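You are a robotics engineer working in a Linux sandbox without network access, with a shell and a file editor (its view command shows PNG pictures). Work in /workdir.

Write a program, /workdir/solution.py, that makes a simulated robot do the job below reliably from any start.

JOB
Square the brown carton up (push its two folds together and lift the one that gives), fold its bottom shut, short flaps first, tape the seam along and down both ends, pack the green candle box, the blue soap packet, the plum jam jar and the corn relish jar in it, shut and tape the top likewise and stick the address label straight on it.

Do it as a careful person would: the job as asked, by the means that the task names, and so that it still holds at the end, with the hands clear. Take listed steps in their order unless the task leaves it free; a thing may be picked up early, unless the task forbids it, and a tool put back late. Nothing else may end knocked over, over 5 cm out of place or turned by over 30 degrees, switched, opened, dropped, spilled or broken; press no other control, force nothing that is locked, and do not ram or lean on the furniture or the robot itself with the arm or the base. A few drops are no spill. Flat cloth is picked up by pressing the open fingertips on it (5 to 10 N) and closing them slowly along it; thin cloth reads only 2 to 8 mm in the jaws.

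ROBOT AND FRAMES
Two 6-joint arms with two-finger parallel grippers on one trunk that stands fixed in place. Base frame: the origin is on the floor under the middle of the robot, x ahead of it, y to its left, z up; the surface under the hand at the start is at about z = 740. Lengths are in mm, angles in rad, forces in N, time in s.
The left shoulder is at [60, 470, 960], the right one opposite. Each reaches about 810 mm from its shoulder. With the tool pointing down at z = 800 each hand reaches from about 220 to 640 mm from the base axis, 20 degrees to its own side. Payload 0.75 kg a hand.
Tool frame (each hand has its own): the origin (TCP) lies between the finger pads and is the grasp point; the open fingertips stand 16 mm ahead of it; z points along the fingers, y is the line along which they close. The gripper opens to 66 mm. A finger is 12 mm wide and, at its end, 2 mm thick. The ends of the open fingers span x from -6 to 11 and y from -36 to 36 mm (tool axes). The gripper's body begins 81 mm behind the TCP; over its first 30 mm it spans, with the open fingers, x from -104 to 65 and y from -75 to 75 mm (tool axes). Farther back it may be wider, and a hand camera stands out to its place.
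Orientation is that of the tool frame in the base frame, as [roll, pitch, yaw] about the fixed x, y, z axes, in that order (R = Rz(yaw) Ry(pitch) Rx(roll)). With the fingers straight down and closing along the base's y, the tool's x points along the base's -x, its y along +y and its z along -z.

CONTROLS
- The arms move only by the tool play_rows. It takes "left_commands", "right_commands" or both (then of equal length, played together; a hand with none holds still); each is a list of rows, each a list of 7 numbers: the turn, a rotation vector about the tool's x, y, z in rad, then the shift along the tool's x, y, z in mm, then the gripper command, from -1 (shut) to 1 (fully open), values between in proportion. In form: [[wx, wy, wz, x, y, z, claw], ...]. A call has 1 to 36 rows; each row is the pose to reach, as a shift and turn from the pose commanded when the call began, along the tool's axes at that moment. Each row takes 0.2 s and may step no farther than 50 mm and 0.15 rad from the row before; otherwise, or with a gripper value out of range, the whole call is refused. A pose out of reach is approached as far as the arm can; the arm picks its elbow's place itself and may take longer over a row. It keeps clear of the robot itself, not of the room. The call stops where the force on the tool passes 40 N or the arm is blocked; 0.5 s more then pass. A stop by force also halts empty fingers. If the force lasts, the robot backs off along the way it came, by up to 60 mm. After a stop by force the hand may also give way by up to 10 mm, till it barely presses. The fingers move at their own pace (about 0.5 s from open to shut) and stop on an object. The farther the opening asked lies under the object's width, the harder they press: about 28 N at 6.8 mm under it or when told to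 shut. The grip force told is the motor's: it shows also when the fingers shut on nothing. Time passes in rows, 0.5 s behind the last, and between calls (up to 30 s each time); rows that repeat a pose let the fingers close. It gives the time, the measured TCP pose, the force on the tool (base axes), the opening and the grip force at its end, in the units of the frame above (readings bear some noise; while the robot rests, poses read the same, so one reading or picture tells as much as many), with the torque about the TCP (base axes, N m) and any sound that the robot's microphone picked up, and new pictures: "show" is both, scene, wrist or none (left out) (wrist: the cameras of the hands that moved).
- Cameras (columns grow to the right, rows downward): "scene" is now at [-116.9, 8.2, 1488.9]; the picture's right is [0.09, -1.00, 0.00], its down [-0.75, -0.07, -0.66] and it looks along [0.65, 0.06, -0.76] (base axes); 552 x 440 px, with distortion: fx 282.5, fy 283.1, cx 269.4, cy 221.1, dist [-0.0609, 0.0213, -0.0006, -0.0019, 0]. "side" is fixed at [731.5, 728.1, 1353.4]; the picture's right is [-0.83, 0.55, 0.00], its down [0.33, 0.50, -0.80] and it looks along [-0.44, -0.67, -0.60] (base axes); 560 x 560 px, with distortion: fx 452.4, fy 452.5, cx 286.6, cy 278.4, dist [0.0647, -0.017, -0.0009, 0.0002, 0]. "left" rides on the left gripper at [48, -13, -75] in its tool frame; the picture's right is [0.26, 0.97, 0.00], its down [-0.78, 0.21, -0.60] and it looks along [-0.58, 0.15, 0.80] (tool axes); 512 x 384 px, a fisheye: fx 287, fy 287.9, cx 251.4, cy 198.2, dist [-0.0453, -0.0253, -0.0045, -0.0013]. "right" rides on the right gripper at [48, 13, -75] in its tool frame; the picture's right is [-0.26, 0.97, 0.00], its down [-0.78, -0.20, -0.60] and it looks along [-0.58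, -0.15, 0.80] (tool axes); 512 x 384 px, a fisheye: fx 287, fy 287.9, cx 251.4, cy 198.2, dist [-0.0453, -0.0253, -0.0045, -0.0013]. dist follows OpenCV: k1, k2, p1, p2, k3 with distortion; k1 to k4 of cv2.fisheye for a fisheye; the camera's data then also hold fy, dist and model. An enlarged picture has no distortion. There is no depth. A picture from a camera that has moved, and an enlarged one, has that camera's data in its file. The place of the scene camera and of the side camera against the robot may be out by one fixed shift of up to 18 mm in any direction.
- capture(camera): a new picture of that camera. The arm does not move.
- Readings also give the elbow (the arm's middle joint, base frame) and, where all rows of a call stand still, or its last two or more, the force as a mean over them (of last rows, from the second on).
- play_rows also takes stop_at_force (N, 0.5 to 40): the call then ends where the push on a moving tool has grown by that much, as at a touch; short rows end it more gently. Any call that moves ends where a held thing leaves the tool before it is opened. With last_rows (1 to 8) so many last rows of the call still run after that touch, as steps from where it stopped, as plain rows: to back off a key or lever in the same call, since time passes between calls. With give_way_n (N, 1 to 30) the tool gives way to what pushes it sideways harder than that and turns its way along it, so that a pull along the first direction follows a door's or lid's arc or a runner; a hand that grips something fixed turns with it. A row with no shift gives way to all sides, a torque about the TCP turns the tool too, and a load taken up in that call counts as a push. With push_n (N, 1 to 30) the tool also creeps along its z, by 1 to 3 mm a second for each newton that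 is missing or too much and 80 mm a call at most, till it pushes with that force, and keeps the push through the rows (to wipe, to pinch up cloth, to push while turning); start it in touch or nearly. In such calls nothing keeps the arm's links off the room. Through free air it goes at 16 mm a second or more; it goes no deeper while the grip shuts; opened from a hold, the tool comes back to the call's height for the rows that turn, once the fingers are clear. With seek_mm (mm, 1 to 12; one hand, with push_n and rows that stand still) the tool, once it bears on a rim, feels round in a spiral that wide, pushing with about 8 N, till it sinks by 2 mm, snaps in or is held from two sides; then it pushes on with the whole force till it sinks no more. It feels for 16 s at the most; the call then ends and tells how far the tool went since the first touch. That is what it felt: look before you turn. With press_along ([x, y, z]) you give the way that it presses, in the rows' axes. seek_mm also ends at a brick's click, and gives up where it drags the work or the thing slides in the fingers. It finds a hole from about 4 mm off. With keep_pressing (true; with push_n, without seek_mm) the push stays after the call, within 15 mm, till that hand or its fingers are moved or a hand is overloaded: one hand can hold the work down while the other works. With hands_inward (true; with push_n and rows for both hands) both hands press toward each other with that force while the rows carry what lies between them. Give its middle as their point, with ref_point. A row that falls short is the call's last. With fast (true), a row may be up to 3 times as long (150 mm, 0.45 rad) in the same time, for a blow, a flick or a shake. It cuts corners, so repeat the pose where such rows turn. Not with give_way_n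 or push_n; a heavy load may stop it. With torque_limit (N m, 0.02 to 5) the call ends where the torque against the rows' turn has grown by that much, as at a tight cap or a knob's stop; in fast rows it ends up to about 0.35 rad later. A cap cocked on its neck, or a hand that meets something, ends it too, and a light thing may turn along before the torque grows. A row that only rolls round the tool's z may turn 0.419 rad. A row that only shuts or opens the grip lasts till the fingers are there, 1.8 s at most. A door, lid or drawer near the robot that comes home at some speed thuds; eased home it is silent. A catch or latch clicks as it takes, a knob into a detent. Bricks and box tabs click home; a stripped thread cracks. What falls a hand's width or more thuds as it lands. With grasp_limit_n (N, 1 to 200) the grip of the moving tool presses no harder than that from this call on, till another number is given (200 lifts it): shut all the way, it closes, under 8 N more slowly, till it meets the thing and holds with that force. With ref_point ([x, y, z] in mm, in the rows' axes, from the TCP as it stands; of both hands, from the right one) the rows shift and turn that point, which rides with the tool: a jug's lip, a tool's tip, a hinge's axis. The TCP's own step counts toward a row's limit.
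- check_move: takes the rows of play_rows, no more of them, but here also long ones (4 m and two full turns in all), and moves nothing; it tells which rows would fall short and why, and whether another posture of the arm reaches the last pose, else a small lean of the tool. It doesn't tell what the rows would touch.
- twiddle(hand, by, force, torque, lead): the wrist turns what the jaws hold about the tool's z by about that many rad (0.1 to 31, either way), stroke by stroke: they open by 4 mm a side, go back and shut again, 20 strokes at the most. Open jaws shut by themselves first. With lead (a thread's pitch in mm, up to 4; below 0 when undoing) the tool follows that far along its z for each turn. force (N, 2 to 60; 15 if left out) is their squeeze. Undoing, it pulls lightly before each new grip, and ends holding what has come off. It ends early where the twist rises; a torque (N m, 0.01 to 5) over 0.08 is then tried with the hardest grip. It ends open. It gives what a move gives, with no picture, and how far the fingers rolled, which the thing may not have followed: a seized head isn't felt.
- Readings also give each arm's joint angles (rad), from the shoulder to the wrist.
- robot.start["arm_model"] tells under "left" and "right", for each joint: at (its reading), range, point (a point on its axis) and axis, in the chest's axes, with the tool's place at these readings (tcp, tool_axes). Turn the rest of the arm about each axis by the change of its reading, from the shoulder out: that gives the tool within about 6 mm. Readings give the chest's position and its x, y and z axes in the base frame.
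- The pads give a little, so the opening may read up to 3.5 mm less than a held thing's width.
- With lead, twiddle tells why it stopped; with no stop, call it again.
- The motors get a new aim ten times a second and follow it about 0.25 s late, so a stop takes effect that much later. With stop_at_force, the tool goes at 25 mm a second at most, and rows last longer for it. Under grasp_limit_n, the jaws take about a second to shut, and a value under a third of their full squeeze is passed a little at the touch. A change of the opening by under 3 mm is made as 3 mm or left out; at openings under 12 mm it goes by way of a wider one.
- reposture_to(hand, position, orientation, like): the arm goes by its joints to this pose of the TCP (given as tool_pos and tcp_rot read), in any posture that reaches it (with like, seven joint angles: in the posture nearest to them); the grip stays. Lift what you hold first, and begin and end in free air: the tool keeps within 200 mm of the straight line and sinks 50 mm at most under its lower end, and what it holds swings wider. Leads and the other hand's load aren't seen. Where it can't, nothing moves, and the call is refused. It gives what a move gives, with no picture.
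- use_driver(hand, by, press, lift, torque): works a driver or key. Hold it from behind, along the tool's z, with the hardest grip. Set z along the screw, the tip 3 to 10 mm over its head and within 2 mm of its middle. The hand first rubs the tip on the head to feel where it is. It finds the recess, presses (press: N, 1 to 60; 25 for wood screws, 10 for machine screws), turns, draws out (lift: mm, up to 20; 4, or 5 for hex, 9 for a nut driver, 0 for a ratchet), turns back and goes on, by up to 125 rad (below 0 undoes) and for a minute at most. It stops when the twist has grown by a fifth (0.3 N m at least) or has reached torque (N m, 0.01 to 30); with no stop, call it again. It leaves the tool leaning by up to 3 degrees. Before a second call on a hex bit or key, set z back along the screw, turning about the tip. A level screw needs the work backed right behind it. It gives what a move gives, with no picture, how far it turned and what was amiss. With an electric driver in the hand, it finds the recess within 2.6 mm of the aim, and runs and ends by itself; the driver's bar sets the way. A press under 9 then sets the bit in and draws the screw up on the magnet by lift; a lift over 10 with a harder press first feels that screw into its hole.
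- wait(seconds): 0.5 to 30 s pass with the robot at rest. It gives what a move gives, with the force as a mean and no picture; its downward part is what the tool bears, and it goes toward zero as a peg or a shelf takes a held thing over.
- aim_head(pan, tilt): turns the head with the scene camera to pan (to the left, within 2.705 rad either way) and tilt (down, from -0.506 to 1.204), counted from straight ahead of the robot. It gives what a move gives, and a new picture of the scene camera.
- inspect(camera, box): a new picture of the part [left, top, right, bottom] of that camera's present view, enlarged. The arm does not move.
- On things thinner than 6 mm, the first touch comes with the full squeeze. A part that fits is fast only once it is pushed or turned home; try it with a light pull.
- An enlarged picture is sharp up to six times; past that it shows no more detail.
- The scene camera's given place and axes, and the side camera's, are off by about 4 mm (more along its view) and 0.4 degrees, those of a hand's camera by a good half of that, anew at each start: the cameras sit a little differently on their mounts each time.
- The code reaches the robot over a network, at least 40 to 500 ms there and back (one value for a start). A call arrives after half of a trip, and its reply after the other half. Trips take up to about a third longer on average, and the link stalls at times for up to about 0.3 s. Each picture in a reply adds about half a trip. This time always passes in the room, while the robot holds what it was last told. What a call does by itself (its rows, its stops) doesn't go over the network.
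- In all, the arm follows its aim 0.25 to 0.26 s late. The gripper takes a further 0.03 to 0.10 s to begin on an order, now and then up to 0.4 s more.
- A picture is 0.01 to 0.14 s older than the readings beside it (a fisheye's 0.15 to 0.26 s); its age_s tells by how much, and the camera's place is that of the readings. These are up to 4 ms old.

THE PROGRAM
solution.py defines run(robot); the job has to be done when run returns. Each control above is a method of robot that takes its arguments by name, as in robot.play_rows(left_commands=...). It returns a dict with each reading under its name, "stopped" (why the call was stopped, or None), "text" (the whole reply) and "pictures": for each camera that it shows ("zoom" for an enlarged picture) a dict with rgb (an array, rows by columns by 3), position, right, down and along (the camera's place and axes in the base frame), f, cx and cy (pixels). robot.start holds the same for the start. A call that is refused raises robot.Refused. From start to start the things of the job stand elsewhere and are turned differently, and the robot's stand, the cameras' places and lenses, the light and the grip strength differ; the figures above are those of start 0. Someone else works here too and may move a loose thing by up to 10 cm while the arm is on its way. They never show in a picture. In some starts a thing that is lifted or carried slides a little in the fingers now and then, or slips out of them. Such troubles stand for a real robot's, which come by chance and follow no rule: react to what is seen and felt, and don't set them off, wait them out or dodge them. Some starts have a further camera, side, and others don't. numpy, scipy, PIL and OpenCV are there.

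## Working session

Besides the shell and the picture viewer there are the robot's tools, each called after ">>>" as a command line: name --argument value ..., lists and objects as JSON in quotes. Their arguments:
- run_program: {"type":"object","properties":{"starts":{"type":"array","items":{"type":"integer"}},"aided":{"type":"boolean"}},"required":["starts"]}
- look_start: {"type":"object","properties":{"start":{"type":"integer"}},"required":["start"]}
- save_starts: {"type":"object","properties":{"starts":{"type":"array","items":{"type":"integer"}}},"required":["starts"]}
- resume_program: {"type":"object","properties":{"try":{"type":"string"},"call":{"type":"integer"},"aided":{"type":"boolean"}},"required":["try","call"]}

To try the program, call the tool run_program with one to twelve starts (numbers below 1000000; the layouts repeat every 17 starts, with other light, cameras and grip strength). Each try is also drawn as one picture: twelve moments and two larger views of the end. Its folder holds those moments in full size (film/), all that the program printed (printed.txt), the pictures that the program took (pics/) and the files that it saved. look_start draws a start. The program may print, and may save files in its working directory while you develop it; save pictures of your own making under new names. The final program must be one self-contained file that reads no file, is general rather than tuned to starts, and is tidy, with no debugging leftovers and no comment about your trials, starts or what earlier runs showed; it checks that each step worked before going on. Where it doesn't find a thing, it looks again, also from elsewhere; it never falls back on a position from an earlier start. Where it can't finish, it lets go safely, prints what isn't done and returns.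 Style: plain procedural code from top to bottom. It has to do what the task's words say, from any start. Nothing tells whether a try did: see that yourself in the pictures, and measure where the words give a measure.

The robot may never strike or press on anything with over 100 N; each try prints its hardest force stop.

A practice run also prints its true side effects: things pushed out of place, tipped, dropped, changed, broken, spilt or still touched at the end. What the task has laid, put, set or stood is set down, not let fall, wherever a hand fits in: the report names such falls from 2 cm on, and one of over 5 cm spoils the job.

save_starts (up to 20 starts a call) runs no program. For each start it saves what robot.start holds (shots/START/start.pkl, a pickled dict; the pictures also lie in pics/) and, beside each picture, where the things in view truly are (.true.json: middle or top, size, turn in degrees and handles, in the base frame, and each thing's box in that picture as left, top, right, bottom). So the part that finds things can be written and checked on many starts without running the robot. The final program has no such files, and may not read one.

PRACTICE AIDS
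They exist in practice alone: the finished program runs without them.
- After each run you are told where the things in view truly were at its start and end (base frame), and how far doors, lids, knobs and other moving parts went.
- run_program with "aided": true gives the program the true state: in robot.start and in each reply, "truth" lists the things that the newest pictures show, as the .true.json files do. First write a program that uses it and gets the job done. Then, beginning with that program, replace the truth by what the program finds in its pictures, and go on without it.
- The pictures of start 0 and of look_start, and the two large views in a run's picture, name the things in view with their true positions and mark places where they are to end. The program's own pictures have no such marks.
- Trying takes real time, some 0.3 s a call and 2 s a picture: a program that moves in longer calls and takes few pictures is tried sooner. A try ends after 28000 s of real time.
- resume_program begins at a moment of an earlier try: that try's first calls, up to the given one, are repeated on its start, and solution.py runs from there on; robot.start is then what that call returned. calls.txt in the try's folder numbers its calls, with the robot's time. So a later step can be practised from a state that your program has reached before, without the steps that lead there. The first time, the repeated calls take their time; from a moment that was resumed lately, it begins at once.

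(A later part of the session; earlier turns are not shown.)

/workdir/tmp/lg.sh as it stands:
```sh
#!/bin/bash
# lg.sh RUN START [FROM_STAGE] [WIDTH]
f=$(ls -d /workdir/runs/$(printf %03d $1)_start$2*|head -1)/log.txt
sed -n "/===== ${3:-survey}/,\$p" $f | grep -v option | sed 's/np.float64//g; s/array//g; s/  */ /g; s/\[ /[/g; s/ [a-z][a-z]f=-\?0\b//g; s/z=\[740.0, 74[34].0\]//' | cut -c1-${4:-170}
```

>>> run_program --starts '[68,72,74,75,76,78,79,80,81,83,84,51]' --aided true

```text
start 68: the program ran to its end; ended at 1054 s after 614 calls; force stops 0; side effects: none; picture: runs/097_start68/film.png
truly, at the start (base frame, mm): brown carton middle [330.0, 102.0, 742.0], turned -85.0 degrees; green candle box middle [404.0, 404.0, 760.0], turned -83.0 degrees; brown carton inside top [286.0, 98.0, 828.0], turned -85.0 degrees; blue soap packet middle [418.0, 279.0, 755.0], turned 7.0 degrees; plum jam jar middle [293.0, 464.0, 773.0], turned -162.0 degrees; corn relish jar middle [319.0, 370.0, 773.0], turned -106.0 degrees; address label middle [419.0, -360.0, 815.0], turned -74.0 degrees; brown carton front bottom flap middle [237.0, 94.0, 742.0], turned to 0.0 degrees (shut 90.0, open 0.0); brown carton left bottom flap middle [237.0, 129.0, 749.0], turned to 0.0 degrees (shut 90.0, open 0.0); brown carton left wall middle [327.0, 137.0, 749.0], turned to 2.0 degrees (shut 90.0, open 0.0); brown carton back bottom flap middle [252.0, -75.0, 752.0], turned to 0.0 degrees (shut 90.0, open 0.0); brown carton back wall middle [345.0, -67.0, 752.0], turned to 178.0 degrees (shut 90.0, open 0.0); brown carton front top flap middle [423.0, 111.0, 742.0], turned to 0.0 degrees (shut 90.0, open 0.0); brown carton left top flap middle [416.0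, 146.0, 749.0], turned to 0.0 degrees (shut 90.0, open 0.0); brown carton back top flap middle [439.0, -58.0, 752.0], turned to 0.0 degrees (shut 90.0, open 0.0); red tape gun middle [596.0, 426.0, 769.0], turned -77.0 degrees
truly, at the end (base frame, mm): brown carton middle [304.0, 72.0, 792.0], turned 41.0 degrees; green candle box middle [421.0, -11.0, 767.0], turned 43.0 degrees; brown carton inside top [361.0, 6.0, 748.0], turned 41.0 degrees; blue soap packet middle [420.0, -10.0, 802.0], turned 41.0 degrees; plum jam jar middle [398.0, 72.0, 781.0], turned 146.0 degrees; corn relish jar middle [343.0, 23.0, 777.0], turned -95.0 degrees; address label middle [391.0, -20.0, 845.0], turned -46.0 degrees; label feeder middle [444.0, -353.0, 777.0], turned -74.0 degrees; red tape gun middle [446.0, 284.0, 769.0], turned -9.0 degrees
truly, parts that move: brown carton front bottom flap turns from 90 (shut) to 0 (open) degrees: 0 at the start, -1 to 90.5 on the way, 90 at the end; brown carton left bottom flap turns from 90 (shut) to 0 (open) degrees: 0 at the start, 0 to 172 on the way, 93 at the end; brown carton left wall turns from 90 (shut) to 0 (open) degrees: 2 at the start, 2 to 135 on the way, 87.7 at the end; brown carton back bottom flap turns from 90 (shut) to 0 (open) degrees: 0 at the start, -14.6 to 90.3 on the way, 90 at the end; brown carton back wall turns from 90 (shut) to 0 (open) degrees: 178 at the start, 45 to 178 on the way, 92.3 at the end; brown carton front top flap turns from 90 (shut) to 0 (open) degrees: 0 at the start, -83.9 to 90.3 on the way, 90.1 at the end; brown carton left top flap turns from 90 (shut) to 0 (open) degrees: 0 at the start, 0 to 159.7 on the way, 89.9 at the end; brown carton back top flap turns from 90 (shut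) to 0 (open) degrees: 0 at the start, -77.9 to 90.3 on the way, 90.2 at the end
seal: stopped in row 5 (left hand): the held thing left the tool; the commanded pose is now the measured one
done 1053.2

start 72: the program ran to its end; ended at 1193 s after 603 calls; force stops 0; side effects: none; picture: runs/097_start72/film.png
truly, at the start (base frame, mm): brown carton middle [339.0, 39.0, 742.0], turned -77.0 degrees; green candle box middle [309.0, 364.0, 760.0], turned -99.0 degrees; brown carton inside top [296.0, 29.0, 828.0], turned -77.0 degrees; blue soap packet middle [314.0, 245.0, 755.0], turned 4.0 degrees; plum jam jar middle [228.0, 348.0, 773.0], turned 45.0 degrees; corn relish jar middle [223.0, 235.0, 773.0], turned -61.0 degrees; address label middle [408.0, -361.0, 815.0], turned -88.0 degrees; brown carton back wall middle [378.0, -127.0, 752.0], turned to 178.0 degrees (shut 90.0, open 0.0); brown carton back bottom flap middle [286.0, -148.0, 752.0], turned to 0.0 degrees (shut 90.0, open 0.0); brown carton back top flap middle [469.0, -105.0, 752.0], turned to 0.0 degrees (shut 90.0, open 0.0); brown carton left wall middle [331.0, 73.0, 749.0], turned to 2.0 degrees (shut 90.0, open 0.0); brown carton front bottom flap middle [248.0, 17.0, 742.0], turned to 0.0 degrees (shut 90.0, open 0.0); brown carton right top flap middle [473.0, -140.0, 745.0], turned to -0.0 degrees (shut 90.0, open 0.0); brown carton front top flap middle [431.0, 60.0, 742.0], turned to 0.0 degrees (shut 90.0, open 0.0); brown carton left bottom flap middle [244.0, 53.0, 749.0], turned to 0.0 degrees (shut 90.0, open 0.0); brown carton left top flap middle [419.0, 93.0, 749.0], turned to 0.0 degrees (shut 90.0, open 0.0)
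truly, at the end (base frame, mm): brown carton middle [322.0, 63.0, 792.0], turned 40.0 degrees; green candle box middle [440.0, -15.0, 767.0], turned 41.0 degrees; brown carton inside top [378.0, -3.0, 748.0], turned 40.0 degrees; blue soap packet middle [442.0, -27.0, 802.0], turned -140.0 degrees; plum jam jar middle [418.0, 58.0, 781.0], turned -91.0 degrees; corn relish jar middle [364.0, 13.0, 777.0], turned -21.0 degrees; address label middle [407.0, -32.0, 845.0], turned -52.0 degrees; red tape gun middle [449.0, 420.0, 769.0], turned -97.0 degrees; label feeder middle [434.0, -360.0, 777.0], turned -88.0 degrees
truly, parts that move: brown carton back wall turns from 90 (shut) to 0 (open) degrees: 178 at the start, 45 to 178 on the way, 91.6 at the end; brown carton back bottom flap turns from 90 (shut) to 0 (open) degrees: 0 at the start, -13.4 to 90.4 on the way, 90 at the end; brown carton back top flap turns from 90 (shut) to 0 (open) degrees: 0 at the start, -80.3 to 90.3 on the way, 90.2 at the end; brown carton left wall turns from 90 (shut) to 0 (open) degrees: 2 at the start, 2 to 135 on the way, 88.4 at the end; brown carton front bottom flap turns from 90 (shut) to 0 (open) degrees: 0 at the start, -1.2 to 90.4 on the way, 90 at the end; brown carton right top flap turns from 90 (shut) to 0 (open) degrees: -0 at the start, -0.3 to 102.6 on the way, 89.9 at the end; brown carton front top flap turns from 90 (shut) to 0 (open) degrees: 0 at the start, -85.9 to 90.3 on the way, 90.1 at the end; brown carton left bottom flap turns from 90 (shut) to 0 (open) degrees: 0 at the start, 0 to 172 on the way, 89.7 at the end
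done 1190.9

start 74: the program ran to its end; ended at 1316 s after 628 calls; force stops 0; side effects: none; picture: runs/097_start74/film.png
truly, at the start (base frame, mm): brown carton middle [306.0, -20.0, 742.0], turned -93.0 degrees; green candle box middle [287.0, 407.0, 760.0], turned 162.0 degrees; brown carton inside top [262.0, -18.0, 828.0], turned -93.0 degrees; blue soap packet middle [327.0, 176.0, 755.0], turned 84.0 degrees; plum jam jar middle [253.0, 296.0, 773.0], turned 9.0 degrees; corn relish jar middle [242.0, 206.0, 773.0], turned -81.0 degrees; address label middle [434.0, -411.0, 815.0], turned -126.0 degrees; brown carton left wall middle [308.0, 15.0, 749.0], turned to 2.0 degrees (shut 90.0, open 0.0); brown carton left bottom flap middle [218.0, 20.0, 749.0], turned to 0.0 degrees (shut 90.0, open 0.0); brown carton front bottom flap middle [213.0, -15.0, 742.0], turned to 0.0 degrees (shut 90.0, open 0.0); brown carton back wall middle [298.0, -189.0, 752.0], turned to 178.0 degrees (shut 90.0, open 0.0); brown carton left top flap middle [398.0, 11.0, 749.0], turned to 0.0 degrees (shut 90.0, open 0.0); brown carton front top flap middle [400.0, -24.0, 742.0], turned to 0.0 degrees (shut 90.0, open 0.0); brown carton back bottom flap middle [204.0, -185.0, 752.0], turned to 0.0 degrees (shut 90.0, open 0.0); brown carton back top flap middle [392.0, -194.0, 752.0], turned to 0.0 degrees (shut 90.0, open 0.0); red tape gun middle [498.0, 318.0, 769.0], turned -81.0 degrees
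truly, at the end (base frame, mm): brown carton middle [314.0, 71.0, 792.0], turned 47.0 degrees; green candle box middle [453.0, 2.0, 767.0], turned 46.0 degrees; brown carton inside top [377.0, 12.0, 748.0], turned 47.0 degrees; blue soap packet middle [448.0, 3.0, 802.0], turned -134.0 degrees; plum jam jar middle [407.0, 76.0, 781.0], turned -155.0 degrees; corn relish jar middle [360.0, 29.0, 777.0], turned -66.0 degrees; address label middle [410.0, -15.0, 845.0], turned -43.0 degrees; label feeder middle [455.0, -426.0, 777.0], turned -126.0 degrees
truly, parts that move: brown carton left wall turns from 90 (shut) to 0 (open) degrees: 2 at the start, 2 to 135 on the way, 88.7 at the end; brown carton left bottom flap turns from 90 (shut) to 0 (open) degrees: 0 at the start, 0 to 170.3 on the way, 89.7 at the end; brown carton front bottom flap turns from 90 (shut) to 0 (open) degrees: 0 at the start, -0.4 to 90.5 on the way, 90 at the end; brown carton back wall turns from 90 (shut) to 0 (open) degrees: 178 at the start, 45 to 178 on the way, 91.3 at the end; brown carton left top flap turns from 90 (shut) to 0 (open) degrees: 0 at the start, 0 to 163.2 on the way, 90 at the end; brown carton front top flap turns from 90 (shut) to 0 (open) degrees: 0 at the start, -95.7 to 90.3 on the way, 90.1 at the end; brown carton back bottom flap turns from 90 (shut) to 0 (open) degrees: 0 at the start, -12.5 to 90.4 on the way, 90 at the end; brown carton back top flap turns from 90 (shut) to 0 (open) degrees: 0 at the start, -80.9 to 90.3 on the way, 90.3 at the end
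done 1313.9

start 75: the program ran to its end; ended at 1077 s after 595 calls; force stops 0; side effects: none; picture: runs/097_start75/film.png
truly, at the start (base frame, mm): brown carton middle [403.0, 64.0, 742.0], turned -90.0 degrees; green candle box middle [413.0, 453.0, 760.0], turned -109.0 degrees; brown carton inside top [358.0, 64.0, 828.0], turned -90.0 degrees; blue soap packet middle [441.0, 319.0, 755.0], turned -40.0 degrees; plum jam jar middle [288.0, 420.0, 773.0], turned -90.0 degrees; corn relish jar middle [305.0, 323.0, 773.0], turned -60.0 degrees; address label middle [471.0, -297.0, 815.0], turned -98.0 degrees; brown carton back bottom flap middle [307.0, -105.0, 752.0], turned to 0.0 degrees (shut 90.0, open 0.0); brown carton back wall middle [401.0, -106.0, 752.0], turned to 178.0 degrees (shut 90.0, open 0.0); brown carton front bottom flap middle [309.0, 65.0, 742.0], turned to 0.0 degrees (shut 90.0, open 0.0); brown carton left bottom flap middle [313.0, 100.0, 749.0], turned to 0.0 degrees (shut 90.0, open 0.0); brown carton left wall middle [403.0, 99.0, 749.0], turned to 2.0 degrees (shut 90.0, open 0.0); brown carton back top flap middle [495.0, -107.0, 752.0], turned to 0.0 degrees (shut 90.0, open 0.0); brown carton front top flap middle [496.0, 63.0, 742.0], turned to 0.0 degrees (shut 90.0, open 0.0); brown carton left top flap middle [493.0, 98.0, 749.0], turned to 0.0 degrees (shut 90.0, open 0.0); red tape gun middle [586.0, 428.0, 769.0], turned -95.0 degrees
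truly, at the end (base frame, mm): brown carton middle [317.0, 66.0, 792.0], turned 44.0 degrees; green candle box middle [439.0, -12.0, 767.0], turned 46.0 degrees; brown carton inside top [377.0, 4.0, 748.0], turned 44.0 degrees; blue soap packet middle [438.0, -10.0, 802.0], turned -136.0 degrees; plum jam jar middle [410.0, 72.0, 781.0], turned -167.0 degrees; corn relish jar middle [358.0, 17.0, 777.0], turned -17.0 degrees; address label middle [412.0, -23.0, 845.0], turned -45.0 degrees; label feeder middle [497.0, -300.0, 777.0], turned -98.0 degrees; red tape gun middle [586.0, 431.0, 769.0], turned -94.0 degrees
truly, parts that move: brown carton back bottom flap turns from 90 (shut) to 0 (open) degrees: 0 at the start, -18.8 to 90.4 on the way, 90 at the end; brown carton back wall turns from 90 (shut) to 0 (open) degrees: 178 at the start, 45 to 178 on the way, 92 at the end; brown carton front bottom flap turns from 90 (shut) to 0 (open) degrees: 0 at the start, -0.9 to 90.4 on the way, 90 at the end; brown carton left bottom flap turns from 90 (shut) to 0 (open) degrees: 0 at the start, 0 to 168.4 on the way, 89.7 at the end; brown carton left wall turns from 90 (shut) to 0 (open) degrees: 2 at the start, 2 to 135 on the way, 88 at the end; brown carton back top flap turns from 90 (shut) to 0 (open) degrees: 0 at the start, -81.4 to 90.3 on the way, 90.2 at the end; brown carton front top flap turns from 90 (shut) to 0 (open) degrees: 0 at the start, -85.4 to 90.3 on the way, 90.1 at the end; brown carton left top flap turns from 90 (shut) to 0 (open) degrees: 0 at the start, 0 to 160.2 on the way, 90 at the end
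done 1075.5

start 76: the program ran to its end; ended at 230 s after 145 calls; force stops 1, the hardest at 44 N; side effects: none; picture: runs/097_start76/film.png
truly, at the start (base frame, mm): brown carton middle [447.0, -31.0, 742.0], turned -68.0 degrees; green candle box middle [499.0, 329.0, 760.0], turned -92.0 degrees; brown carton inside top [405.0, -47.0, 828.0], turned -68.0 degrees; blue soap packet middle [513.0, 203.0, 755.0], turned 61.0 degrees; plum jam jar middle [382.0, 314.0, 773.0], turned -113.0 degrees; corn relish jar middle [398.0, 206.0, 773.0], turned -77.0 degrees; address label middle [656.0, -368.0, 815.0], turned -80.0 degrees; brown carton front bottom flap middle [359.0, -65.0, 742.0], turned to 0.0 degrees (shut 90.0, open 0.0); brown carton left bottom flap middle [350.0, -31.0, 749.0], turned to 0.0 degrees (shut 90.0, open 0.0); brown carton back bottom flap middle [422.0, -223.0, 752.0], turned to 0.0 degrees (shut 90.0, open 0.0); brown carton left wall middle [434.0, 2.0, 749.0], turned to 2.0 degrees (shut 90.0, open 0.0); brown carton back wall middle [509.0, -188.0, 752.0], turned to 178.0 degrees (shut 90.0, open 0.0); brown carton left top flap middle [517.0, 35.0, 749.0], turned to 0.0 degrees (shut 90.0, open 0.0); brown carton front top flap middle [534.0, 4.0, 742.0], turned to 0.0 degrees (shut 90.0, open 0.0); brown carton back top flap middle [596.0, -154.0, 752.0], turned to 0.0 degrees (shut 90.0, open 0.0); red tape gun middle [654.0, 310.0, 769.0], turned -82.0 degrees
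truly, at the end (base frame, mm): brown carton middle [498.0, -333.0, 785.0], turned -75.0 degrees; green candle box middle [499.0, 329.0, 760.0], turned -92.0 degrees; brown carton inside top [429.0, -352.0, 851.0], turned -75.0 degrees; blue soap packet middle [513.0, 203.0, 755.0], turned 61.0 degrees; plum jam jar middle [382.0, 314.0, 773.0], turned -113.0 degrees; corn relish jar middle [395.0, 414.0, 773.0], turned -77.0 degrees; address label middle [656.0, -368.0, 815.0], turned -80.0 degrees; brown carton back bottom flap middle [360.0, -390.0, 915.0], turned to 0.0 degrees (shut 90.0, open 0.0); brown carton back wall middle [445.0, -367.0, 947.0], turned to 96.5 degrees (shut 90.0, open 0.0); brown carton right bottom flap middle [422.0, -490.0, 835.0], turned to 0.0 degrees (shut 90.0, open 0.0); brown carton back top flap middle [530.0, -344.0, 980.0], turned to 0.0 degrees (shut 90.0, open 0.0); brown carton left bottom flap middle [359.0, -254.0, 835.0], turned to -0.0 degrees (shut 90.0, open 0.0); brown carton front bottom flap middle [412.0, -356.0, 755.0], turned to 2.7 degrees (shut 90.0, open 0.0); brown carton left wall middle [440.0, -232.0, 866.0], turned to 83.5 degrees (shut 90.0, open 0.0); brown carton left top flap middle [522.0, -211.0, 898.0], turned to 0.0 degrees (shut 90.0, open 0.0)
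truly, parts that move: brown carton front bottom flap turns from 90 (shut) to 0 (open) degrees: 0 at the start, 0 to 2.7 on the way, 2.7 at the end; brown carton left bottom flap turns from 90 (shut) to 0 (open) degrees: 0 at the start, 0 to 0 on the way, -0 at the end; brown carton back bottom flap turns from 90 (shut) to 0 (open) degrees: 0 at the start, 0 to 0 on the way, 0 at the end; brown carton left wall turns from 90 (shut) to 0 (open) degrees: 2 at the start, 2 to 135 on the way, 83.5 at the end; brown carton back wall turns from 90 (shut) to 0 (open) degrees: 178 at the start, 45 to 178 on the way, 96.5 at the end; brown carton left top flap turns from 90 (shut) to 0 (open) degrees: 0 at the start, 0 to 0 on the way, 0 at the end; brown carton front top flap turns from 90 (shut) to 0 (open) degrees: 0 at the start, 0 to 0.1 on the way, 0.1 at the end; brown carton back top flap turns from 90 (shut) to 0 (open) degrees: 0 at the start, 0 to 0 on the way, 0 at the end
open_carton: stopped in row 4 (right hand): the force on the tool passed its limit at 44 N (the readings are from after the stop); the commanded pose is now the measured one
open_carton: the left hand cannot reach [ 541. -192.  811.]
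open_carton: the carton is not to be seen
open_carton: the carton is not to be seen
TROUBLE in open_carton given up []

start 78: the program ran to its end; ended at 1081 s after 637 calls; force stops 0; side effects: farm tape gun is still touched; picture: runs/097_start78/film.png
truly, at the start (base frame, mm): green candle box middle [422.0, 253.0, 760.0], turned -20.0 degrees; brown carton inside top [413.0, -55.0, 828.0], turned -93.0 degrees; blue soap packet middle [459.0, 398.0, 755.0], turned 127.0 degrees; plum jam jar middle [347.0, 357.0, 773.0], turned 126.0 degrees; corn relish jar middle [340.0, 148.0, 773.0], turned -83.0 degrees; address label middle [463.0, -422.0, 815.0], turned -121.0 degrees; brown carton front bottom flap middle [364.0, -53.0, 742.0], turned to 0.0 degrees (shut 90.0, open 0.0); brown carton left bottom flap middle [369.0, -18.0, 749.0], turned to 0.0 degrees (shut 90.0, open 0.0); brown carton back bottom flap middle [356.0, -222.0, 752.0], turned to 0.0 degrees (shut 90.0, open 0.0); brown carton left wall middle [459.0, -22.0, 749.0], turned to 2.0 degrees (shut 90.0, open 0.0); brown carton back wall middle [450.0, -226.0, 752.0], turned to 178.0 degrees (shut 90.0, open 0.0); brown carton right bottom flap middle [359.0, -258.0, 745.0], turned to -0.0 degrees (shut 90.0, open 0.0); brown carton right wall middle [449.0, -262.0, 745.0], turned to 2.0 degrees (shut 90.0, open 0.0); brown carton left top flap middle [549.0, -25.0, 749.0], turned to 0.0 degrees (shut 90.0, open 0.0); brown carton front top flap middle [551.0, -61.0, 742.0], turned to 0.0 degrees (shut 90.0, open 0.0); brown carton back top flap middle [544.0, -230.0, 752.0], turned to 0.0 degrees (shut 90.0, open 0.0)
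truly, at the end (base frame, mm): brown carton middle [382.0, 36.0, 876.0], turned -124.0 degrees; green candle box middle [364.0, 253.0, 760.0], turned -19.0 degrees; brown carton inside top [454.0, -12.0, 921.0], turned -124.0 degrees; blue soap packet middle [459.0, 398.0, 755.0], turned 127.0 degrees; plum jam jar middle [347.0, 357.0, 773.0], turned 126.0 degrees; corn relish jar middle [488.0, 299.0, 773.0], turned -87.0 degrees; address label middle [463.0, -422.0, 815.0], turned -121.0 degrees; label feeder middle [485.0, -435.0, 777.0], turned -121.0 degrees
truly, parts that move: brown carton front bottom flap turns from 90 (shut) to 0 (open) degrees: 0 at the start, -0.6 to 90.7 on the way, 90.3 at the end; brown carton left bottom flap turns from 90 (shut) to 0 (open) degrees: 0 at the start, 0 to 171 on the way, 91 at the end; brown carton back bottom flap turns from 90 (shut) to 0 (open) degrees: 0 at the start, -12.4 to 90.4 on the way, 89.9 at the end; brown carton left wall turns from 90 (shut) to 0 (open) degrees: 2 at the start, 2 to 135 on the way, 90.1 at the end; brown carton back wall turns from 90 (shut) to 0 (open) degrees: 178 at the start, 45 to 178 on the way, 89.9 at the end; brown carton right bottom flap turns from 90 (shut) to 0 (open) degrees: -0 at the start, -0 to 172 on the way, 91.2 at the end; brown carton right wall turns from 90 (shut) to 0 (open) degrees: 2 at the start, 2 to 135 on the way, 90.1 at the end; brown carton left top flap turns from 90 (shut) to 0 (open) degrees: 0 at the start, 0 to 0.1 on the way, 0.1 at the end
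seal: the tape does not cover the seam and both ends
seal: the tape does not cover the seam and both ends
seal: the tape does not cover the seam and both ends
seal: stopped in row 1 (left hand): the arm was blocked; the commanded pose is now the measured one
stopped in row 10 (left hand): the arm was blocked; the commanded pose is now the measured one
stopped in row 7 (left hand): the arm was blocked; the commanded pose is now the measured one
stopped in row 5 (left hand): the arm was blocked; the commanded pose is now the measured one
TROUBLE in seal given up []

start 79: the program ran to its end; ended at 650 s after 371 calls; force stops 0; side effects: none; picture: runs/097_start79/film.png
truly, at the start (base frame, mm): brown carton middle [322.0, 52.0, 742.0], turned -80.0 degrees; green candle box middle [359.0, 437.0, 760.0], turned -92.0 degrees; brown carton inside top [278.0, 45.0, 828.0], turned -80.0 degrees; blue soap packet middle [363.0, 340.0, 755.0], turned -1.0 degrees; plum jam jar middle [282.0, 440.0, 773.0], turned -179.0 degrees; corn relish jar middle [273.0, 312.0, 773.0], turned -25.0 degrees; address label middle [407.0, -308.0, 815.0], turned -123.0 degrees; red tape gun middle [517.0, 445.0, 769.0], turned -100.0 degrees; brown carton front bottom flap middle [229.0, 37.0, 742.0], turned to 0.0 degrees (shut 90.0, open 0.0); brown carton left wall middle [316.0, 87.0, 749.0], turned to 2.0 degrees (shut 90.0, open 0.0); brown carton left bottom flap middle [227.0, 72.0, 749.0], turned to 0.0 degrees (shut 90.0, open 0.0); brown carton back wall middle [351.0, -115.0, 752.0], turned to 178.0 degrees (shut 90.0, open 0.0); brown carton back bottom flap middle [258.0, -131.0, 752.0], turned to 0.0 degrees (shut 90.0, open 0.0); brown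 carton right wall middle [356.0, -150.0, 745.0], turned to 2.0 degrees (shut 90.0, open 0.0); brown carton front top flap middle [414.0, 68.0, 742.0], turned to 0.0 degrees (shut 90.0, open 0.0); brown carton right bottom flap middle [268.0, -165.0, 745.0], turned to -0.0 degrees (shut 90.0, open 0.0)
truly, at the end (base frame, mm): brown carton middle [362.0, 93.0, 876.0], turned -134.0 degrees; green candle box middle [359.0, 437.0, 760.0], turned -92.0 degrees; brown carton inside top [424.0, 32.0, 921.0], turned -134.0 degrees; blue soap packet middle [363.0, 340.0, 755.0], turned -1.0 degrees; plum jam jar middle [282.0, 440.0, 773.0], turned -179.0 degrees; corn relish jar middle [273.0, 312.0, 773.0], turned -25.0 degrees; address label middle [407.0, -308.0, 815.0], turned -123.0 degrees; label feeder middle [429.0, -322.0, 777.0], turned -123.0 degrees; red tape gun middle [515.0, 449.0, 769.0], turned -100.0 degrees
truly, parts that move: brown carton front bottom flap turns from 90 (shut) to 0 (open) degrees: 0 at the start, -0.6 to 90.6 on the way, 90.4 at the end; brown carton left wall turns from 90 (shut) to 0 (open) degrees: 2 at the start, 2 to 135 on the way, 88.8 at the end; brown carton left bottom flap turns from 90 (shut) to 0 (open) degrees: 0 at the start, 0 to 172 on the way, 93.8 at the end; brown carton back wall turns from 90 (shut) to 0 (open) degrees: 178 at the start, 45 to 178 on the way, 91.2 at the end; brown carton back bottom flap turns from 90 (shut) to 0 (open) degrees: 0 at the start, -12.5 to 90.4 on the way, 90 at the end; brown carton right wall turns from 90 (shut) to 0 (open) degrees: 2 at the start, 2 to 135 on the way, 88.8 at the end; brown carton front top flap turns from 90 (shut) to 0 (open) degrees: 0 at the start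, 0 to 2 on the way, 0.1 at the end; brown carton right bottom flap turns from 90 (shut) to 0 (open) degrees: -0 at the start, -0 to 172 on the way, 91.9 at the end
seal: the tape does not cover the seam and both ends
seal: the right hand cannot reach [551.  -3. 997.]
seal: the right hand cannot reach [551.  -3. 997.]
seal: the right hand cannot reach [551.  -3. 997.]
TROUBLE in seal given up []

start 80: the program ran to its end; ended at 1183 s after 568 calls; force stops 0; side effects: none; picture: runs/097_start80/film.png
truly, at the start (base frame, mm): brown carton middle [393.0, 115.0, 742.0], turned -89.0 degrees; green candle box middle [403.0, 466.0, 760.0], turned 85.0 degrees; brown carton inside top [349.0, 114.0, 828.0], turned -89.0 degrees; blue soap packet middle [370.0, 341.0, 755.0], turned 16.0 degrees; plum jam jar middle [307.0, 489.0, 773.0], turned -89.0 degrees; corn relish jar middle [279.0, 276.0, 773.0], turned -155.0 degrees; address label middle [428.0, -322.0, 815.0], turned -59.0 degrees; brown carton back bottom flap middle [303.0, -57.0, 752.0], turned to 0.0 degrees (shut 90.0, open 0.0); brown carton front bottom flap middle [299.0, 113.0, 742.0], turned to 0.0 degrees (shut 90.0, open 0.0); brown carton back wall middle [397.0, -55.0, 752.0], turned to 178.0 degrees (shut 90.0, open 0.0); brown carton left bottom flap middle [303.0, 148.0, 749.0], turned to 0.0 degrees (shut 90.0, open 0.0); brown carton left wall middle [393.0, 150.0, 749.0], turned to 2.0 degrees (shut 90.0, open 0.0); brown carton back top flap middle [490.0, -53.0, 752.0], turned to 0.0 degrees (shut 90.0, open 0.0); brown carton front top flap middle [487.0, 117.0, 742.0], turned to 0.0 degrees (shut 90.0, open 0.0); brown carton left top flap middle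 [483.0, 152.0, 749.0], turned to 0.0 degrees (shut 90.0, open 0.0); red tape gun middle [551.0, 402.0, 769.0], turned -88.0 degrees
truly, at the end (base frame, mm): brown carton middle [320.0, 53.0, 792.0], turned 44.0 degrees; green candle box middle [445.0, -20.0, 767.0], turned -137.0 degrees; brown carton inside top [380.0, -10.0, 748.0], turned 44.0 degrees; blue soap packet middle [451.0, -25.0, 802.0], turned 44.0 degrees; plum jam jar middle [418.0, 52.0, 781.0], turned 160.0 degrees; corn relish jar middle [361.0, 4.0, 777.0], turned -112.0 degrees; address label middle [428.0, -322.0, 815.0], turned -59.0 degrees; label feeder middle [450.0, -308.0, 777.0], turned -59.0 degrees
truly, parts that move: brown carton back bottom flap turns from 90 (shut) to 0 (open) degrees: 0 at the start, -12 to 90.4 on the way, 90 at the end; brown carton front bottom flap turns from 90 (shut) to 0 (open) degrees: 0 at the start, -1 to 90.6 on the way, 90 at the end; brown carton back wall turns from 90 (shut) to 0 (open) degrees: 178 at the start, 45 to 178 on the way, 90.8 at the end; brown carton left bottom flap turns from 90 (shut) to 0 (open) degrees: 0 at the start, 0 to 172 on the way, 89.7 at the end; brown carton left wall turns from 90 (shut) to 0 (open) degrees: 2 at the start, 2 to 135 on the way, 89.2 at the end; brown carton back top flap turns from 90 (shut) to 0 (open) degrees: 0 at the start, -79.5 to 90.3 on the way, 52.6 at the end; brown carton front top flap turns from 90 (shut) to 0 (open) degrees: 0 at the start, -83.7 to 90.3 on the way, 53.4 at the end; brown carton left top flap turns from 90 (shut) to 0 (open) degrees: 0 at the start, 0 to 163.5 on the way, 90.4 at the end
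seal: stopped in row 5 (left hand): the held thing left the tool; the commanded pose is now the measured one
seal: the long flaps are not held shut
seal: the left hand cannot reach [143. -54. 831.]
seal: the long flaps are not held shut
TROUBLE in seal2 given up []

start 81: the program ran to its end; ended at 1097 s after 597 calls; force stops 0; side effects: none; picture: runs/097_start81/film.png
truly, at the start (base frame, mm): green candle box middle [461.0, 463.0, 760.0], turned -77.0 degrees; brown carton inside top [425.0, 98.0, 828.0], turned -109.0 degrees; blue soap packet middle [373.0, 302.0, 755.0], turned 78.0 degrees; plum jam jar middle [478.0, 327.0, 773.0], turned 92.0 degrees; corn relish jar middle [337.0, 486.0, 773.0], turned 129.0 degrees; address label middle [430.0, -314.0, 815.0], turned -68.0 degrees; brown carton back bottom flap middle [324.0, -47.0, 752.0], turned to 0.0 degrees (shut 90.0, open 0.0); brown carton back wall middle [413.0, -77.0, 752.0], turned to 178.0 degrees (shut 90.0, open 0.0); brown carton front bottom flap middle [379.0, 114.0, 742.0], turned to 0.0 degrees (shut 90.0, open 0.0); brown carton left bottom flap middle [394.0, 146.0, 749.0], turned to 0.0 degrees (shut 90.0, open 0.0); brown carton left wall middle [479.0, 117.0, 749.0], turned to 2.0 degrees (shut 90.0, open 0.0); brown carton back top flap middle [502.0, -108.0, 752.0], turned to 0.0 degrees (shut 90.0, open 0.0); brown carton front top flap middle [556.0, 53.0, 742.0], turned to 0.0 degrees (shut 90.0, open 0.0); brown carton left top flap middle [564.0, 87.0, 749.0], turned to 0.0 degrees (shut 90.0, open 0.0); red tape gun middle [603.0, 406.0, 769.0], turned -88.0 degrees; label feeder middle [454.0, -304.0, 777.0], turned -68.0 degrees
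truly, at the end (base frame, mm): brown carton middle [319.0, 64.0, 792.0], turned 46.0 degrees; green candle box middle [442.0, -6.0, 767.0], turned 52.0 degrees; brown carton inside top [381.0, 4.0, 748.0], turned 46.0 degrees; blue soap packet middle [439.0, -12.0, 802.0], turned -135.0 degrees; plum jam jar middle [410.0, 67.0, 781.0], turned 79.0 degrees; address label middle [414.0, -21.0, 845.0], turned -43.0 degrees; label feeder middle [454.0, -304.0, 777.0], turned -68.0 degrees
truly, parts that move: brown carton back bottom flap turns from 90 (shut) to 0 (open) degrees: 0 at the start, -12.8 to 90.4 on the way, 90 at the end; brown carton back wall turns from 90 (shut) to 0 (open) degrees: 178 at the start, 45 to 178 on the way, 89.9 at the end; brown carton front bottom flap turns from 90 (shut) to 0 (open) degrees: 0 at the start, -0.8 to 90.4 on the way, 90 at the end; brown carton left bottom flap turns from 90 (shut) to 0 (open) degrees: 0 at the start, 0 to 167.2 on the way, 89.7 at the end; brown carton left wall turns from 90 (shut) to 0 (open) degrees: 2 at the start, 2 to 135 on the way, 90.1 at the end; brown carton back top flap turns from 90 (shut) to 0 (open) degrees: 0 at the start, -78 to 90.3 on the way, 90.2 at the end; brown carton front top flap turns from 90 (shut) to 0 (open) degrees: 0 at the start, -85.2 to 90.3 on the way, 90.1 at the end; brown carton left top flap turns from 90 (shut) to 0 (open) degrees: 0 at the start, 0 to 160.1 on the way, 89.9 at the end
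done 1096.2

start 83: the program ran to its end; ended at 1187 s after 667 calls; force stops 0; side effects: none; picture: runs/097_start83/film.png
truly, at the start (base frame, mm): brown carton middle [345.0, 48.0, 742.0], turned -75.0 degrees; green candle box middle [300.0, 455.0, 760.0], turned -8.0 degrees; brown carton inside top [302.0, 36.0, 828.0], turned -75.0 degrees; blue soap packet middle [450.0, 298.0, 755.0], turned -113.0 degrees; plum jam jar middle [313.0, 335.0, 773.0], turned -75.0 degrees; corn relish jar middle [274.0, 252.0, 773.0], turned -113.0 degrees; address label middle [401.0, -343.0, 815.0], turned -126.0 degrees; brown carton back wall middle [389.0, -116.0, 752.0], turned to 178.0 degrees (shut 90.0, open 0.0); brown carton left wall middle [336.0, 81.0, 749.0], turned to 2.0 degrees (shut 90.0, open 0.0); brown carton front bottom flap middle [254.0, 23.0, 742.0], turned to 0.0 degrees (shut 90.0, open 0.0); brown carton back bottom flap middle [299.0, -141.0, 752.0], turned to 0.0 degrees (shut 90.0, open 0.0); brown carton left bottom flap middle [249.0, 58.0, 749.0], turned to 0.0 degrees (shut 90.0, open 0.0); brown carton front top flap middle [435.0, 72.0, 742.0], turned to 0.0 degrees (shut 90.0, open 0.0); brown carton back top flap middle [480.0, -92.0, 752.0], turned to 0.0 degrees (shut 90.0, open 0.0); brown carton left top flap middle [422.0, 105.0, 749.0], turned to 0.0 degrees (shut 90.0, open 0.0); brown carton right top flap middle [485.0, -127.0, 745.0], turned to -0.0 degrees (shut 90.0, open 0.0)
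truly, at the end (base frame, mm): brown carton middle [310.0, 60.0, 792.0], turned 43.0 degrees; green candle box middle [434.0, -13.0, 767.0], turned -134.0 degrees; brown carton inside top [370.0, -4.0, 748.0], turned 43.0 degrees; blue soap packet middle [444.0, -14.0, 802.0], turned -136.0 degrees; plum jam jar middle [408.0, 62.0, 781.0], turned -91.0 degrees; corn relish jar middle [358.0, 15.0, 777.0], turned -70.0 degrees; address label middle [402.0, -27.0, 845.0], turned -45.0 degrees; label feeder middle [424.0, -357.0, 777.0], turned -127.0 degrees
truly, parts that move: brown carton back wall turns from 90 (shut) to 0 (open) degrees: 178 at the start, 45 to 178 on the way, 92.3 at the end; brown carton left wall turns from 90 (shut) to 0 (open) degrees: 2 at the start, 2 to 135 on the way, 87.7 at the end; brown carton front bottom flap turns from 90 (shut) to 0 (open) degrees: 0 at the start, -0.8 to 90.3 on the way, 90 at the end; brown carton back bottom flap turns from 90 (shut) to 0 (open) degrees: 0 at the start, -18.7 to 90.3 on the way, 90 at the end; brown carton left bottom flap turns from 90 (shut) to 0 (open) degrees: 0 at the start, 0 to 171.5 on the way, 89.7 at the end; brown carton front top flap turns from 90 (shut) to 0 (open) degrees: 0 at the start, -85.4 to 90.3 on the way, 90.1 at the end; brown carton back top flap turns from 90 (shut) to 0 (open) degrees: 0 at the start, -80.5 to 90.3 on the way, 90.2 at the end; brown carton left top flap turns from 90 (shut) to 0 (open) degrees: 0 at the start, 0 to 160.7 on the way, 89.9 at the end
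open_carton: the carton did not open
done 1186.3

start 84: the program ran to its end; ended at 1479 s after 705 calls; force stops 0; side effects: none; picture: runs/097_start84/film.png
truly, at the start (base frame, mm): brown carton middle [359.0, 124.0, 742.0], turned -88.0 degrees; green candle box middle [450.0, 439.0, 760.0], turned -88.0 degrees; brown carton inside top [315.0, 122.0, 828.0], turned -88.0 degrees; blue soap packet middle [396.0, 326.0, 755.0], turned 16.0 degrees; plum jam jar middle [299.0, 486.0, 773.0], turned -104.0 degrees; corn relish jar middle [288.0, 373.0, 773.0], turned 111.0 degrees; address label middle [448.0, -246.0, 815.0], turned -77.0 degrees; brown carton back bottom flap middle [272.0, -49.0, 752.0], turned to 0.0 degrees (shut 90.0, open 0.0); brown carton back wall middle [365.0, -46.0, 752.0], turned to 178.0 degrees (shut 90.0, open 0.0); brown carton front bottom flap middle [266.0, 121.0, 742.0], turned to 0.0 degrees (shut 90.0, open 0.0); brown carton left bottom flap middle [268.0, 156.0, 749.0], turned to 0.0 degrees (shut 90.0, open 0.0); brown carton left wall middle [358.0, 159.0, 749.0], turned to 2.0 degrees (shut 90.0, open 0.0); brown carton back top flap middle [459.0, -42.0, 752.0], turned to 0.0 degrees (shut 90.0, open 0.0); brown carton front top flap middle [453.0, 127.0, 742.0], turned to 0.0 degrees (shut 90.0, open 0.0); brown carton left top flap middle [448.0, 162.0, 749.0], turned to 0.0 degrees (shut 90.0, open 0.0); label feeder middle [474.0, -240.0, 777.0], turned -77.0 degrees
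truly, at the end (base frame, mm): brown carton middle [298.0, 69.0, 792.0], turned 44.0 degrees; green candle box middle [419.0, -13.0, 767.0], turned 44.0 degrees; brown carton inside top [358.0, 6.0, 748.0], turned 44.0 degrees; blue soap packet middle [411.0, -16.0, 801.0], turned 44.0 degrees; plum jam jar middle [386.0, 67.0, 781.0], turned -120.0 degrees; corn relish jar middle [337.0, 21.0, 777.0], turned 125.0 degrees; address label middle [387.0, -23.0, 845.0], turned -44.0 degrees; red tape gun middle [585.0, 492.0, 769.0], turned -95.0 degrees; label feeder middle [487.0, -283.0, 777.0], turned -77.0 degrees
truly, parts that move: brown carton back bottom flap turns from 90 (shut) to 0 (open) degrees: 0 at the start, -13 to 90.4 on the way, 90 at the end; brown carton back wall turns from 90 (shut) to 0 (open) degrees: 178 at the start, 45 to 178 on the way, 89 at the end; brown carton front bottom flap turns from 90 (shut) to 0 (open) degrees: 0 at the start, -0.6 to 90.5 on the way, 90 at the end; brown carton left bottom flap turns from 90 (shut) to 0 (open) degrees: 0 at the start, 0 to 171.7 on the way, 89.7 at the end; brown carton left wall turns from 90 (shut) to 0 (open) degrees: 2 at the start, 2 to 135 on the way, 91 at the end; brown carton back top flap turns from 90 (shut) to 0 (open) degrees: 0 at the start, -84 to 90.3 on the way, 90.2 at the end; brown carton front top flap turns from 90 (shut) to 0 (open) degrees: 0 at the start, -85.1 to 90.3 on the way, 90.1 at the end; brown carton left top flap turns from 90 (shut) to 0 (open) degrees: 0 at the start, 0 to 161.6 on the way, 89.9 at the end
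seal: the tape does not cover the seam and both ends
done 1476.3

start 51: the program ran to its end; ended at 1061 s after 608 calls; force stops 0; side effects: none; picture: runs/097_start51/film.png
truly, at the start (base frame, mm): brown carton middle [330.0, 102.0, 742.0], turned -85.0 degrees; green candle box middle [404.0, 404.0, 760.0], turned -83.0 degrees; brown carton inside top [286.0, 98.0, 828.0], turned -85.0 degrees; blue soap packet middle [418.0, 279.0, 755.0], turned 7.0 degrees; plum jam jar middle [293.0, 464.0, 773.0], turned -162.0 degrees; corn relish jar middle [319.0, 370.0, 773.0], turned -106.0 degrees; address label middle [419.0, -360.0, 815.0], turned -74.0 degrees; brown carton back bottom flap middle [252.0, -75.0, 752.0], turned to 0.0 degrees (shut 90.0, open 0.0); brown carton back wall middle [345.0, -67.0, 752.0], turned to 178.0 degrees (shut 90.0, open 0.0); brown carton front bottom flap middle [237.0, 94.0, 742.0], turned to 0.0 degrees (shut 90.0, open 0.0); brown carton left bottom flap middle [237.0, 129.0, 749.0], turned to 0.0 degrees (shut 90.0, open 0.0); brown carton left wall middle [327.0, 137.0, 749.0], turned to 2.0 degrees (shut 90.0, open 0.0); brown carton right bottom flap middle [259.0, -110.0, 745.0], turned to -0.0 degrees (shut 90.0, open 0.0); brown carton right wall middle [349.0, -102.0, 745.0], turned to 2.0 degrees (shut 90.0, open 0.0); brown carton back top flap middle [439.0, -58.0, 752.0], turned to 0.0 degrees (shut 90.0, open 0.0); brown carton front top flap middle [423.0, 111.0, 742.0], turned to 0.0 degrees (shut 90.0, open 0.0)
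truly, at the end (base frame, mm): brown carton middle [300.0, 74.0, 792.0], turned 44.0 degrees; green candle box middle [422.0, -1.0, 767.0], turned -130.0 degrees; brown carton inside top [360.0, 12.0, 748.0], turned 44.0 degrees; blue soap packet middle [423.0, -3.0, 802.0], turned 40.0 degrees; plum jam jar middle [394.0, 77.0, 781.0], turned 152.0 degrees; corn relish jar middle [343.0, 28.0, 777.0], turned -97.0 degrees; address label middle [395.0, -14.0, 845.0], turned -43.0 degrees; label feeder middle [444.0, -353.0, 777.0], turned -74.0 degrees
truly, parts that move: brown carton back bottom flap turns from 90 (shut) to 0 (open) degrees: 0 at the start, -12.8 to 90.4 on the way, 90 at the end; brown carton back wall turns from 90 (shut) to 0 (open) degrees: 178 at the start, 45 to 178 on the way, 91.1 at the end; brown carton front bottom flap turns from 90 (shut) to 0 (open) degrees: 0 at the start, -1.1 to 90.6 on the way, 90 at the end; brown carton left bottom flap turns from 90 (shut) to 0 (open) degrees: 0 at the start, 0 to 172 on the way, 89.7 at the end; brown carton left wall turns from 90 (shut) to 0 (open) degrees: 2 at the start, 2 to 135 on the way, 88.9 at the end; brown carton right bottom flap turns from 90 (shut) to 0 (open) degrees: -0 at the start, -0 to 172 on the way, 89.7 at the end; brown carton right wall turns from 90 (shut) to 0 (open) degrees: 2 at the start, 2 to 135 on the way, 88.9 at the end; brown carton back top flap turns from 90 (shut) to 0 (open) degrees: 0 at the start, -77.4 to 90.3 on the way, 90.2 at the end
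done 1060.3
```

```bash
cd /workdir; tmp/lg.sh 97 76 open_carton 200 | head -60
```

```text
[47 96.0] ===== open_carton
[50 103.9] saw relish [398. 210. 0.] m 0.69 err [-0. 4. 0.]
[59 120.4] ===== free_carton()
[59 120.4] ===== square_up()
[63 137.0] look [477. -105.] yaw 112 wall 2 m 0.89 err [-1. 5. -0. 0.] 
[75 147.5] touch -2.2 -9.7
[88 159.1] squeezed at 9.2 l: e=[3.1 -0.4 1.6] F=[-8. 22. 1.] gap=0 r: e=[-2.2 0.2 -0.2] F=[10. -20. -1.] gap=58
[90 162.2] lifted -10.6 l: e=[3.6 -0.9 2.1] F=[-4. 12. -1.] gap=0 r: e=[-2.2 3.4 10.6] F=[1. -11. 2.] gap=56
[91 162.2] true [472. -81.] yaw 110 wall 33 tilt=1 z=740 
[92 163.9] arc l: e=[3. -1.8 -0.5] F=[2. 2. -5.] gap=0 r: e=[-3.8 7.8 13. ] F=[2. -5. 1.] gap=55
[93 165.8] arc l: e=[0.5 -3.3 2.3] F=[-4. 8. -0.] gap=0 r: e=[-4.2 4.6 8.4] F=[-0. -2. -1.] gap=55
[94 167.4] arc l: e=[1.2 -0.6 -1.2] F=[-4. 4. 1.] gap=0 r: e=[-1.2 -0. 5.8] F=[2. -1. -2.] gap=54
[98 173.6] caged l: e=[2.6 -0.8 -1.2] F=[-5. 9. 4.] gap=0 r: e=[3.1 -3.3 32.1] F=[-2. -4. 15.] gap=65
[99 173.6] true [495. -140.] yaw 109 wall 94 
[105 186.4] bent l: e=[1. 1.8 -0.5] F=[4. 1. 2.] gap=0 r: e=[-4. 0.2 -5.7] F=[3. 1. 14.] gap=65
[106 186.4] true [489. -153.] yaw 111 wall 135 
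[107 186.4] !! ['stopped in row 4 (right hand): the force on the tool passed its limit at 44 N (the readings are from after the stop); the commanded pose is now the measured one']
[107 188.2] TROUBLE stopped in row 4 (right hand): the force on the tool passed its limit at 44 N (the readings are from after the stop); the commanded pose is now the measured one open_carton:1379 g:
[114 199.9] marks [5551. 3879. 5910. 7290. 5535.]
[115 199.9] look [562. -358.] yaw 124 wall 51 m 0.16 err [62. -16. 19. -32.] tilt=20 z=766 fbf=3
[116 199.9] look [560. -372.] yaw 96 wall 67 m 0.58 err [59. -30. -9. -16.] tilt=20 z=766 fbf=3
[117 199.9] saw tape [656. 311. -82.] m 0.71
[117 199.9] saw candle [498. 335. -96.] m 0.67 err [-1. 6. -4.]
[117 199.9] saw soap [514. 210. -122.] m 0.56 err [1. 7. -3.]
[117 199.9] saw jam [379. 318. 0.] m 0.54 err [-3. 4. 0.]
[117 199.9] saw relish [391. 417. 0.] m 0.72 err [-4. 3. 0.]
[117 199.9] ===== square_up()
[117 199.9] TROUBLE the left hand cannot reach [541. -192. 811.] open_carton:1379 g:2369 square_up:1269 fold_ways:1166 best:1162 choose:2310 choose:456
[124 209.9] marks [8589. 4534. 6702. 7600. 6491.]
[125 209.9] look [556. -372.] yaw 96 wall 69 m 0.39 err [55. -29. -9. -15.] tilt=20 z=766 fbf=3
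[126 209.9] look [560. -373.] yaw 96 wall 67 m 0.43 err [60. -30. -9. -16.] tilt=20 z=766 fbf=3
[127 209.9] look [557. -372.] yaw 96 wall 69 m 0.46 err [57. -29. -9. -15.] tilt=20 z=766 fbf=3
[127 209.9] TROUBLE the carton is not to be seen look_again:2211 look_at_carton:1002
[134 220.0] marks [8626. 4284. 6670. 7671. 6571.]
[135 220.0] look [559. -373.] yaw 96 wall 68 m 0.41 err [59. -30. -9. -16.] tilt=20 z=766 fbf=3
[136 220.0] look [559. -372.] yaw 96 wall 68 m 0.43 err [59. -30. -9. -16.] tilt=20 z=766 fbf=3
[137 220.0] look [555. -372.] yaw 96 wall 69 m 0.45 err [55. -29. -9. -15.] tilt=20 z=766 fbf=3
[137 220.0] TROUBLE the carton is not to be seen look_again:2211 look_at_carton:1002
[143 230.0] TROUBLE given up
[143 230.0] END
[144 230.0] true [500. -342.] yaw 105 wall 84 tilt=20 z=766 fbf=3
[145 230.0] true [500. -342.] yaw 105 wall 84 tilt=20 z=766 fbf=3
```

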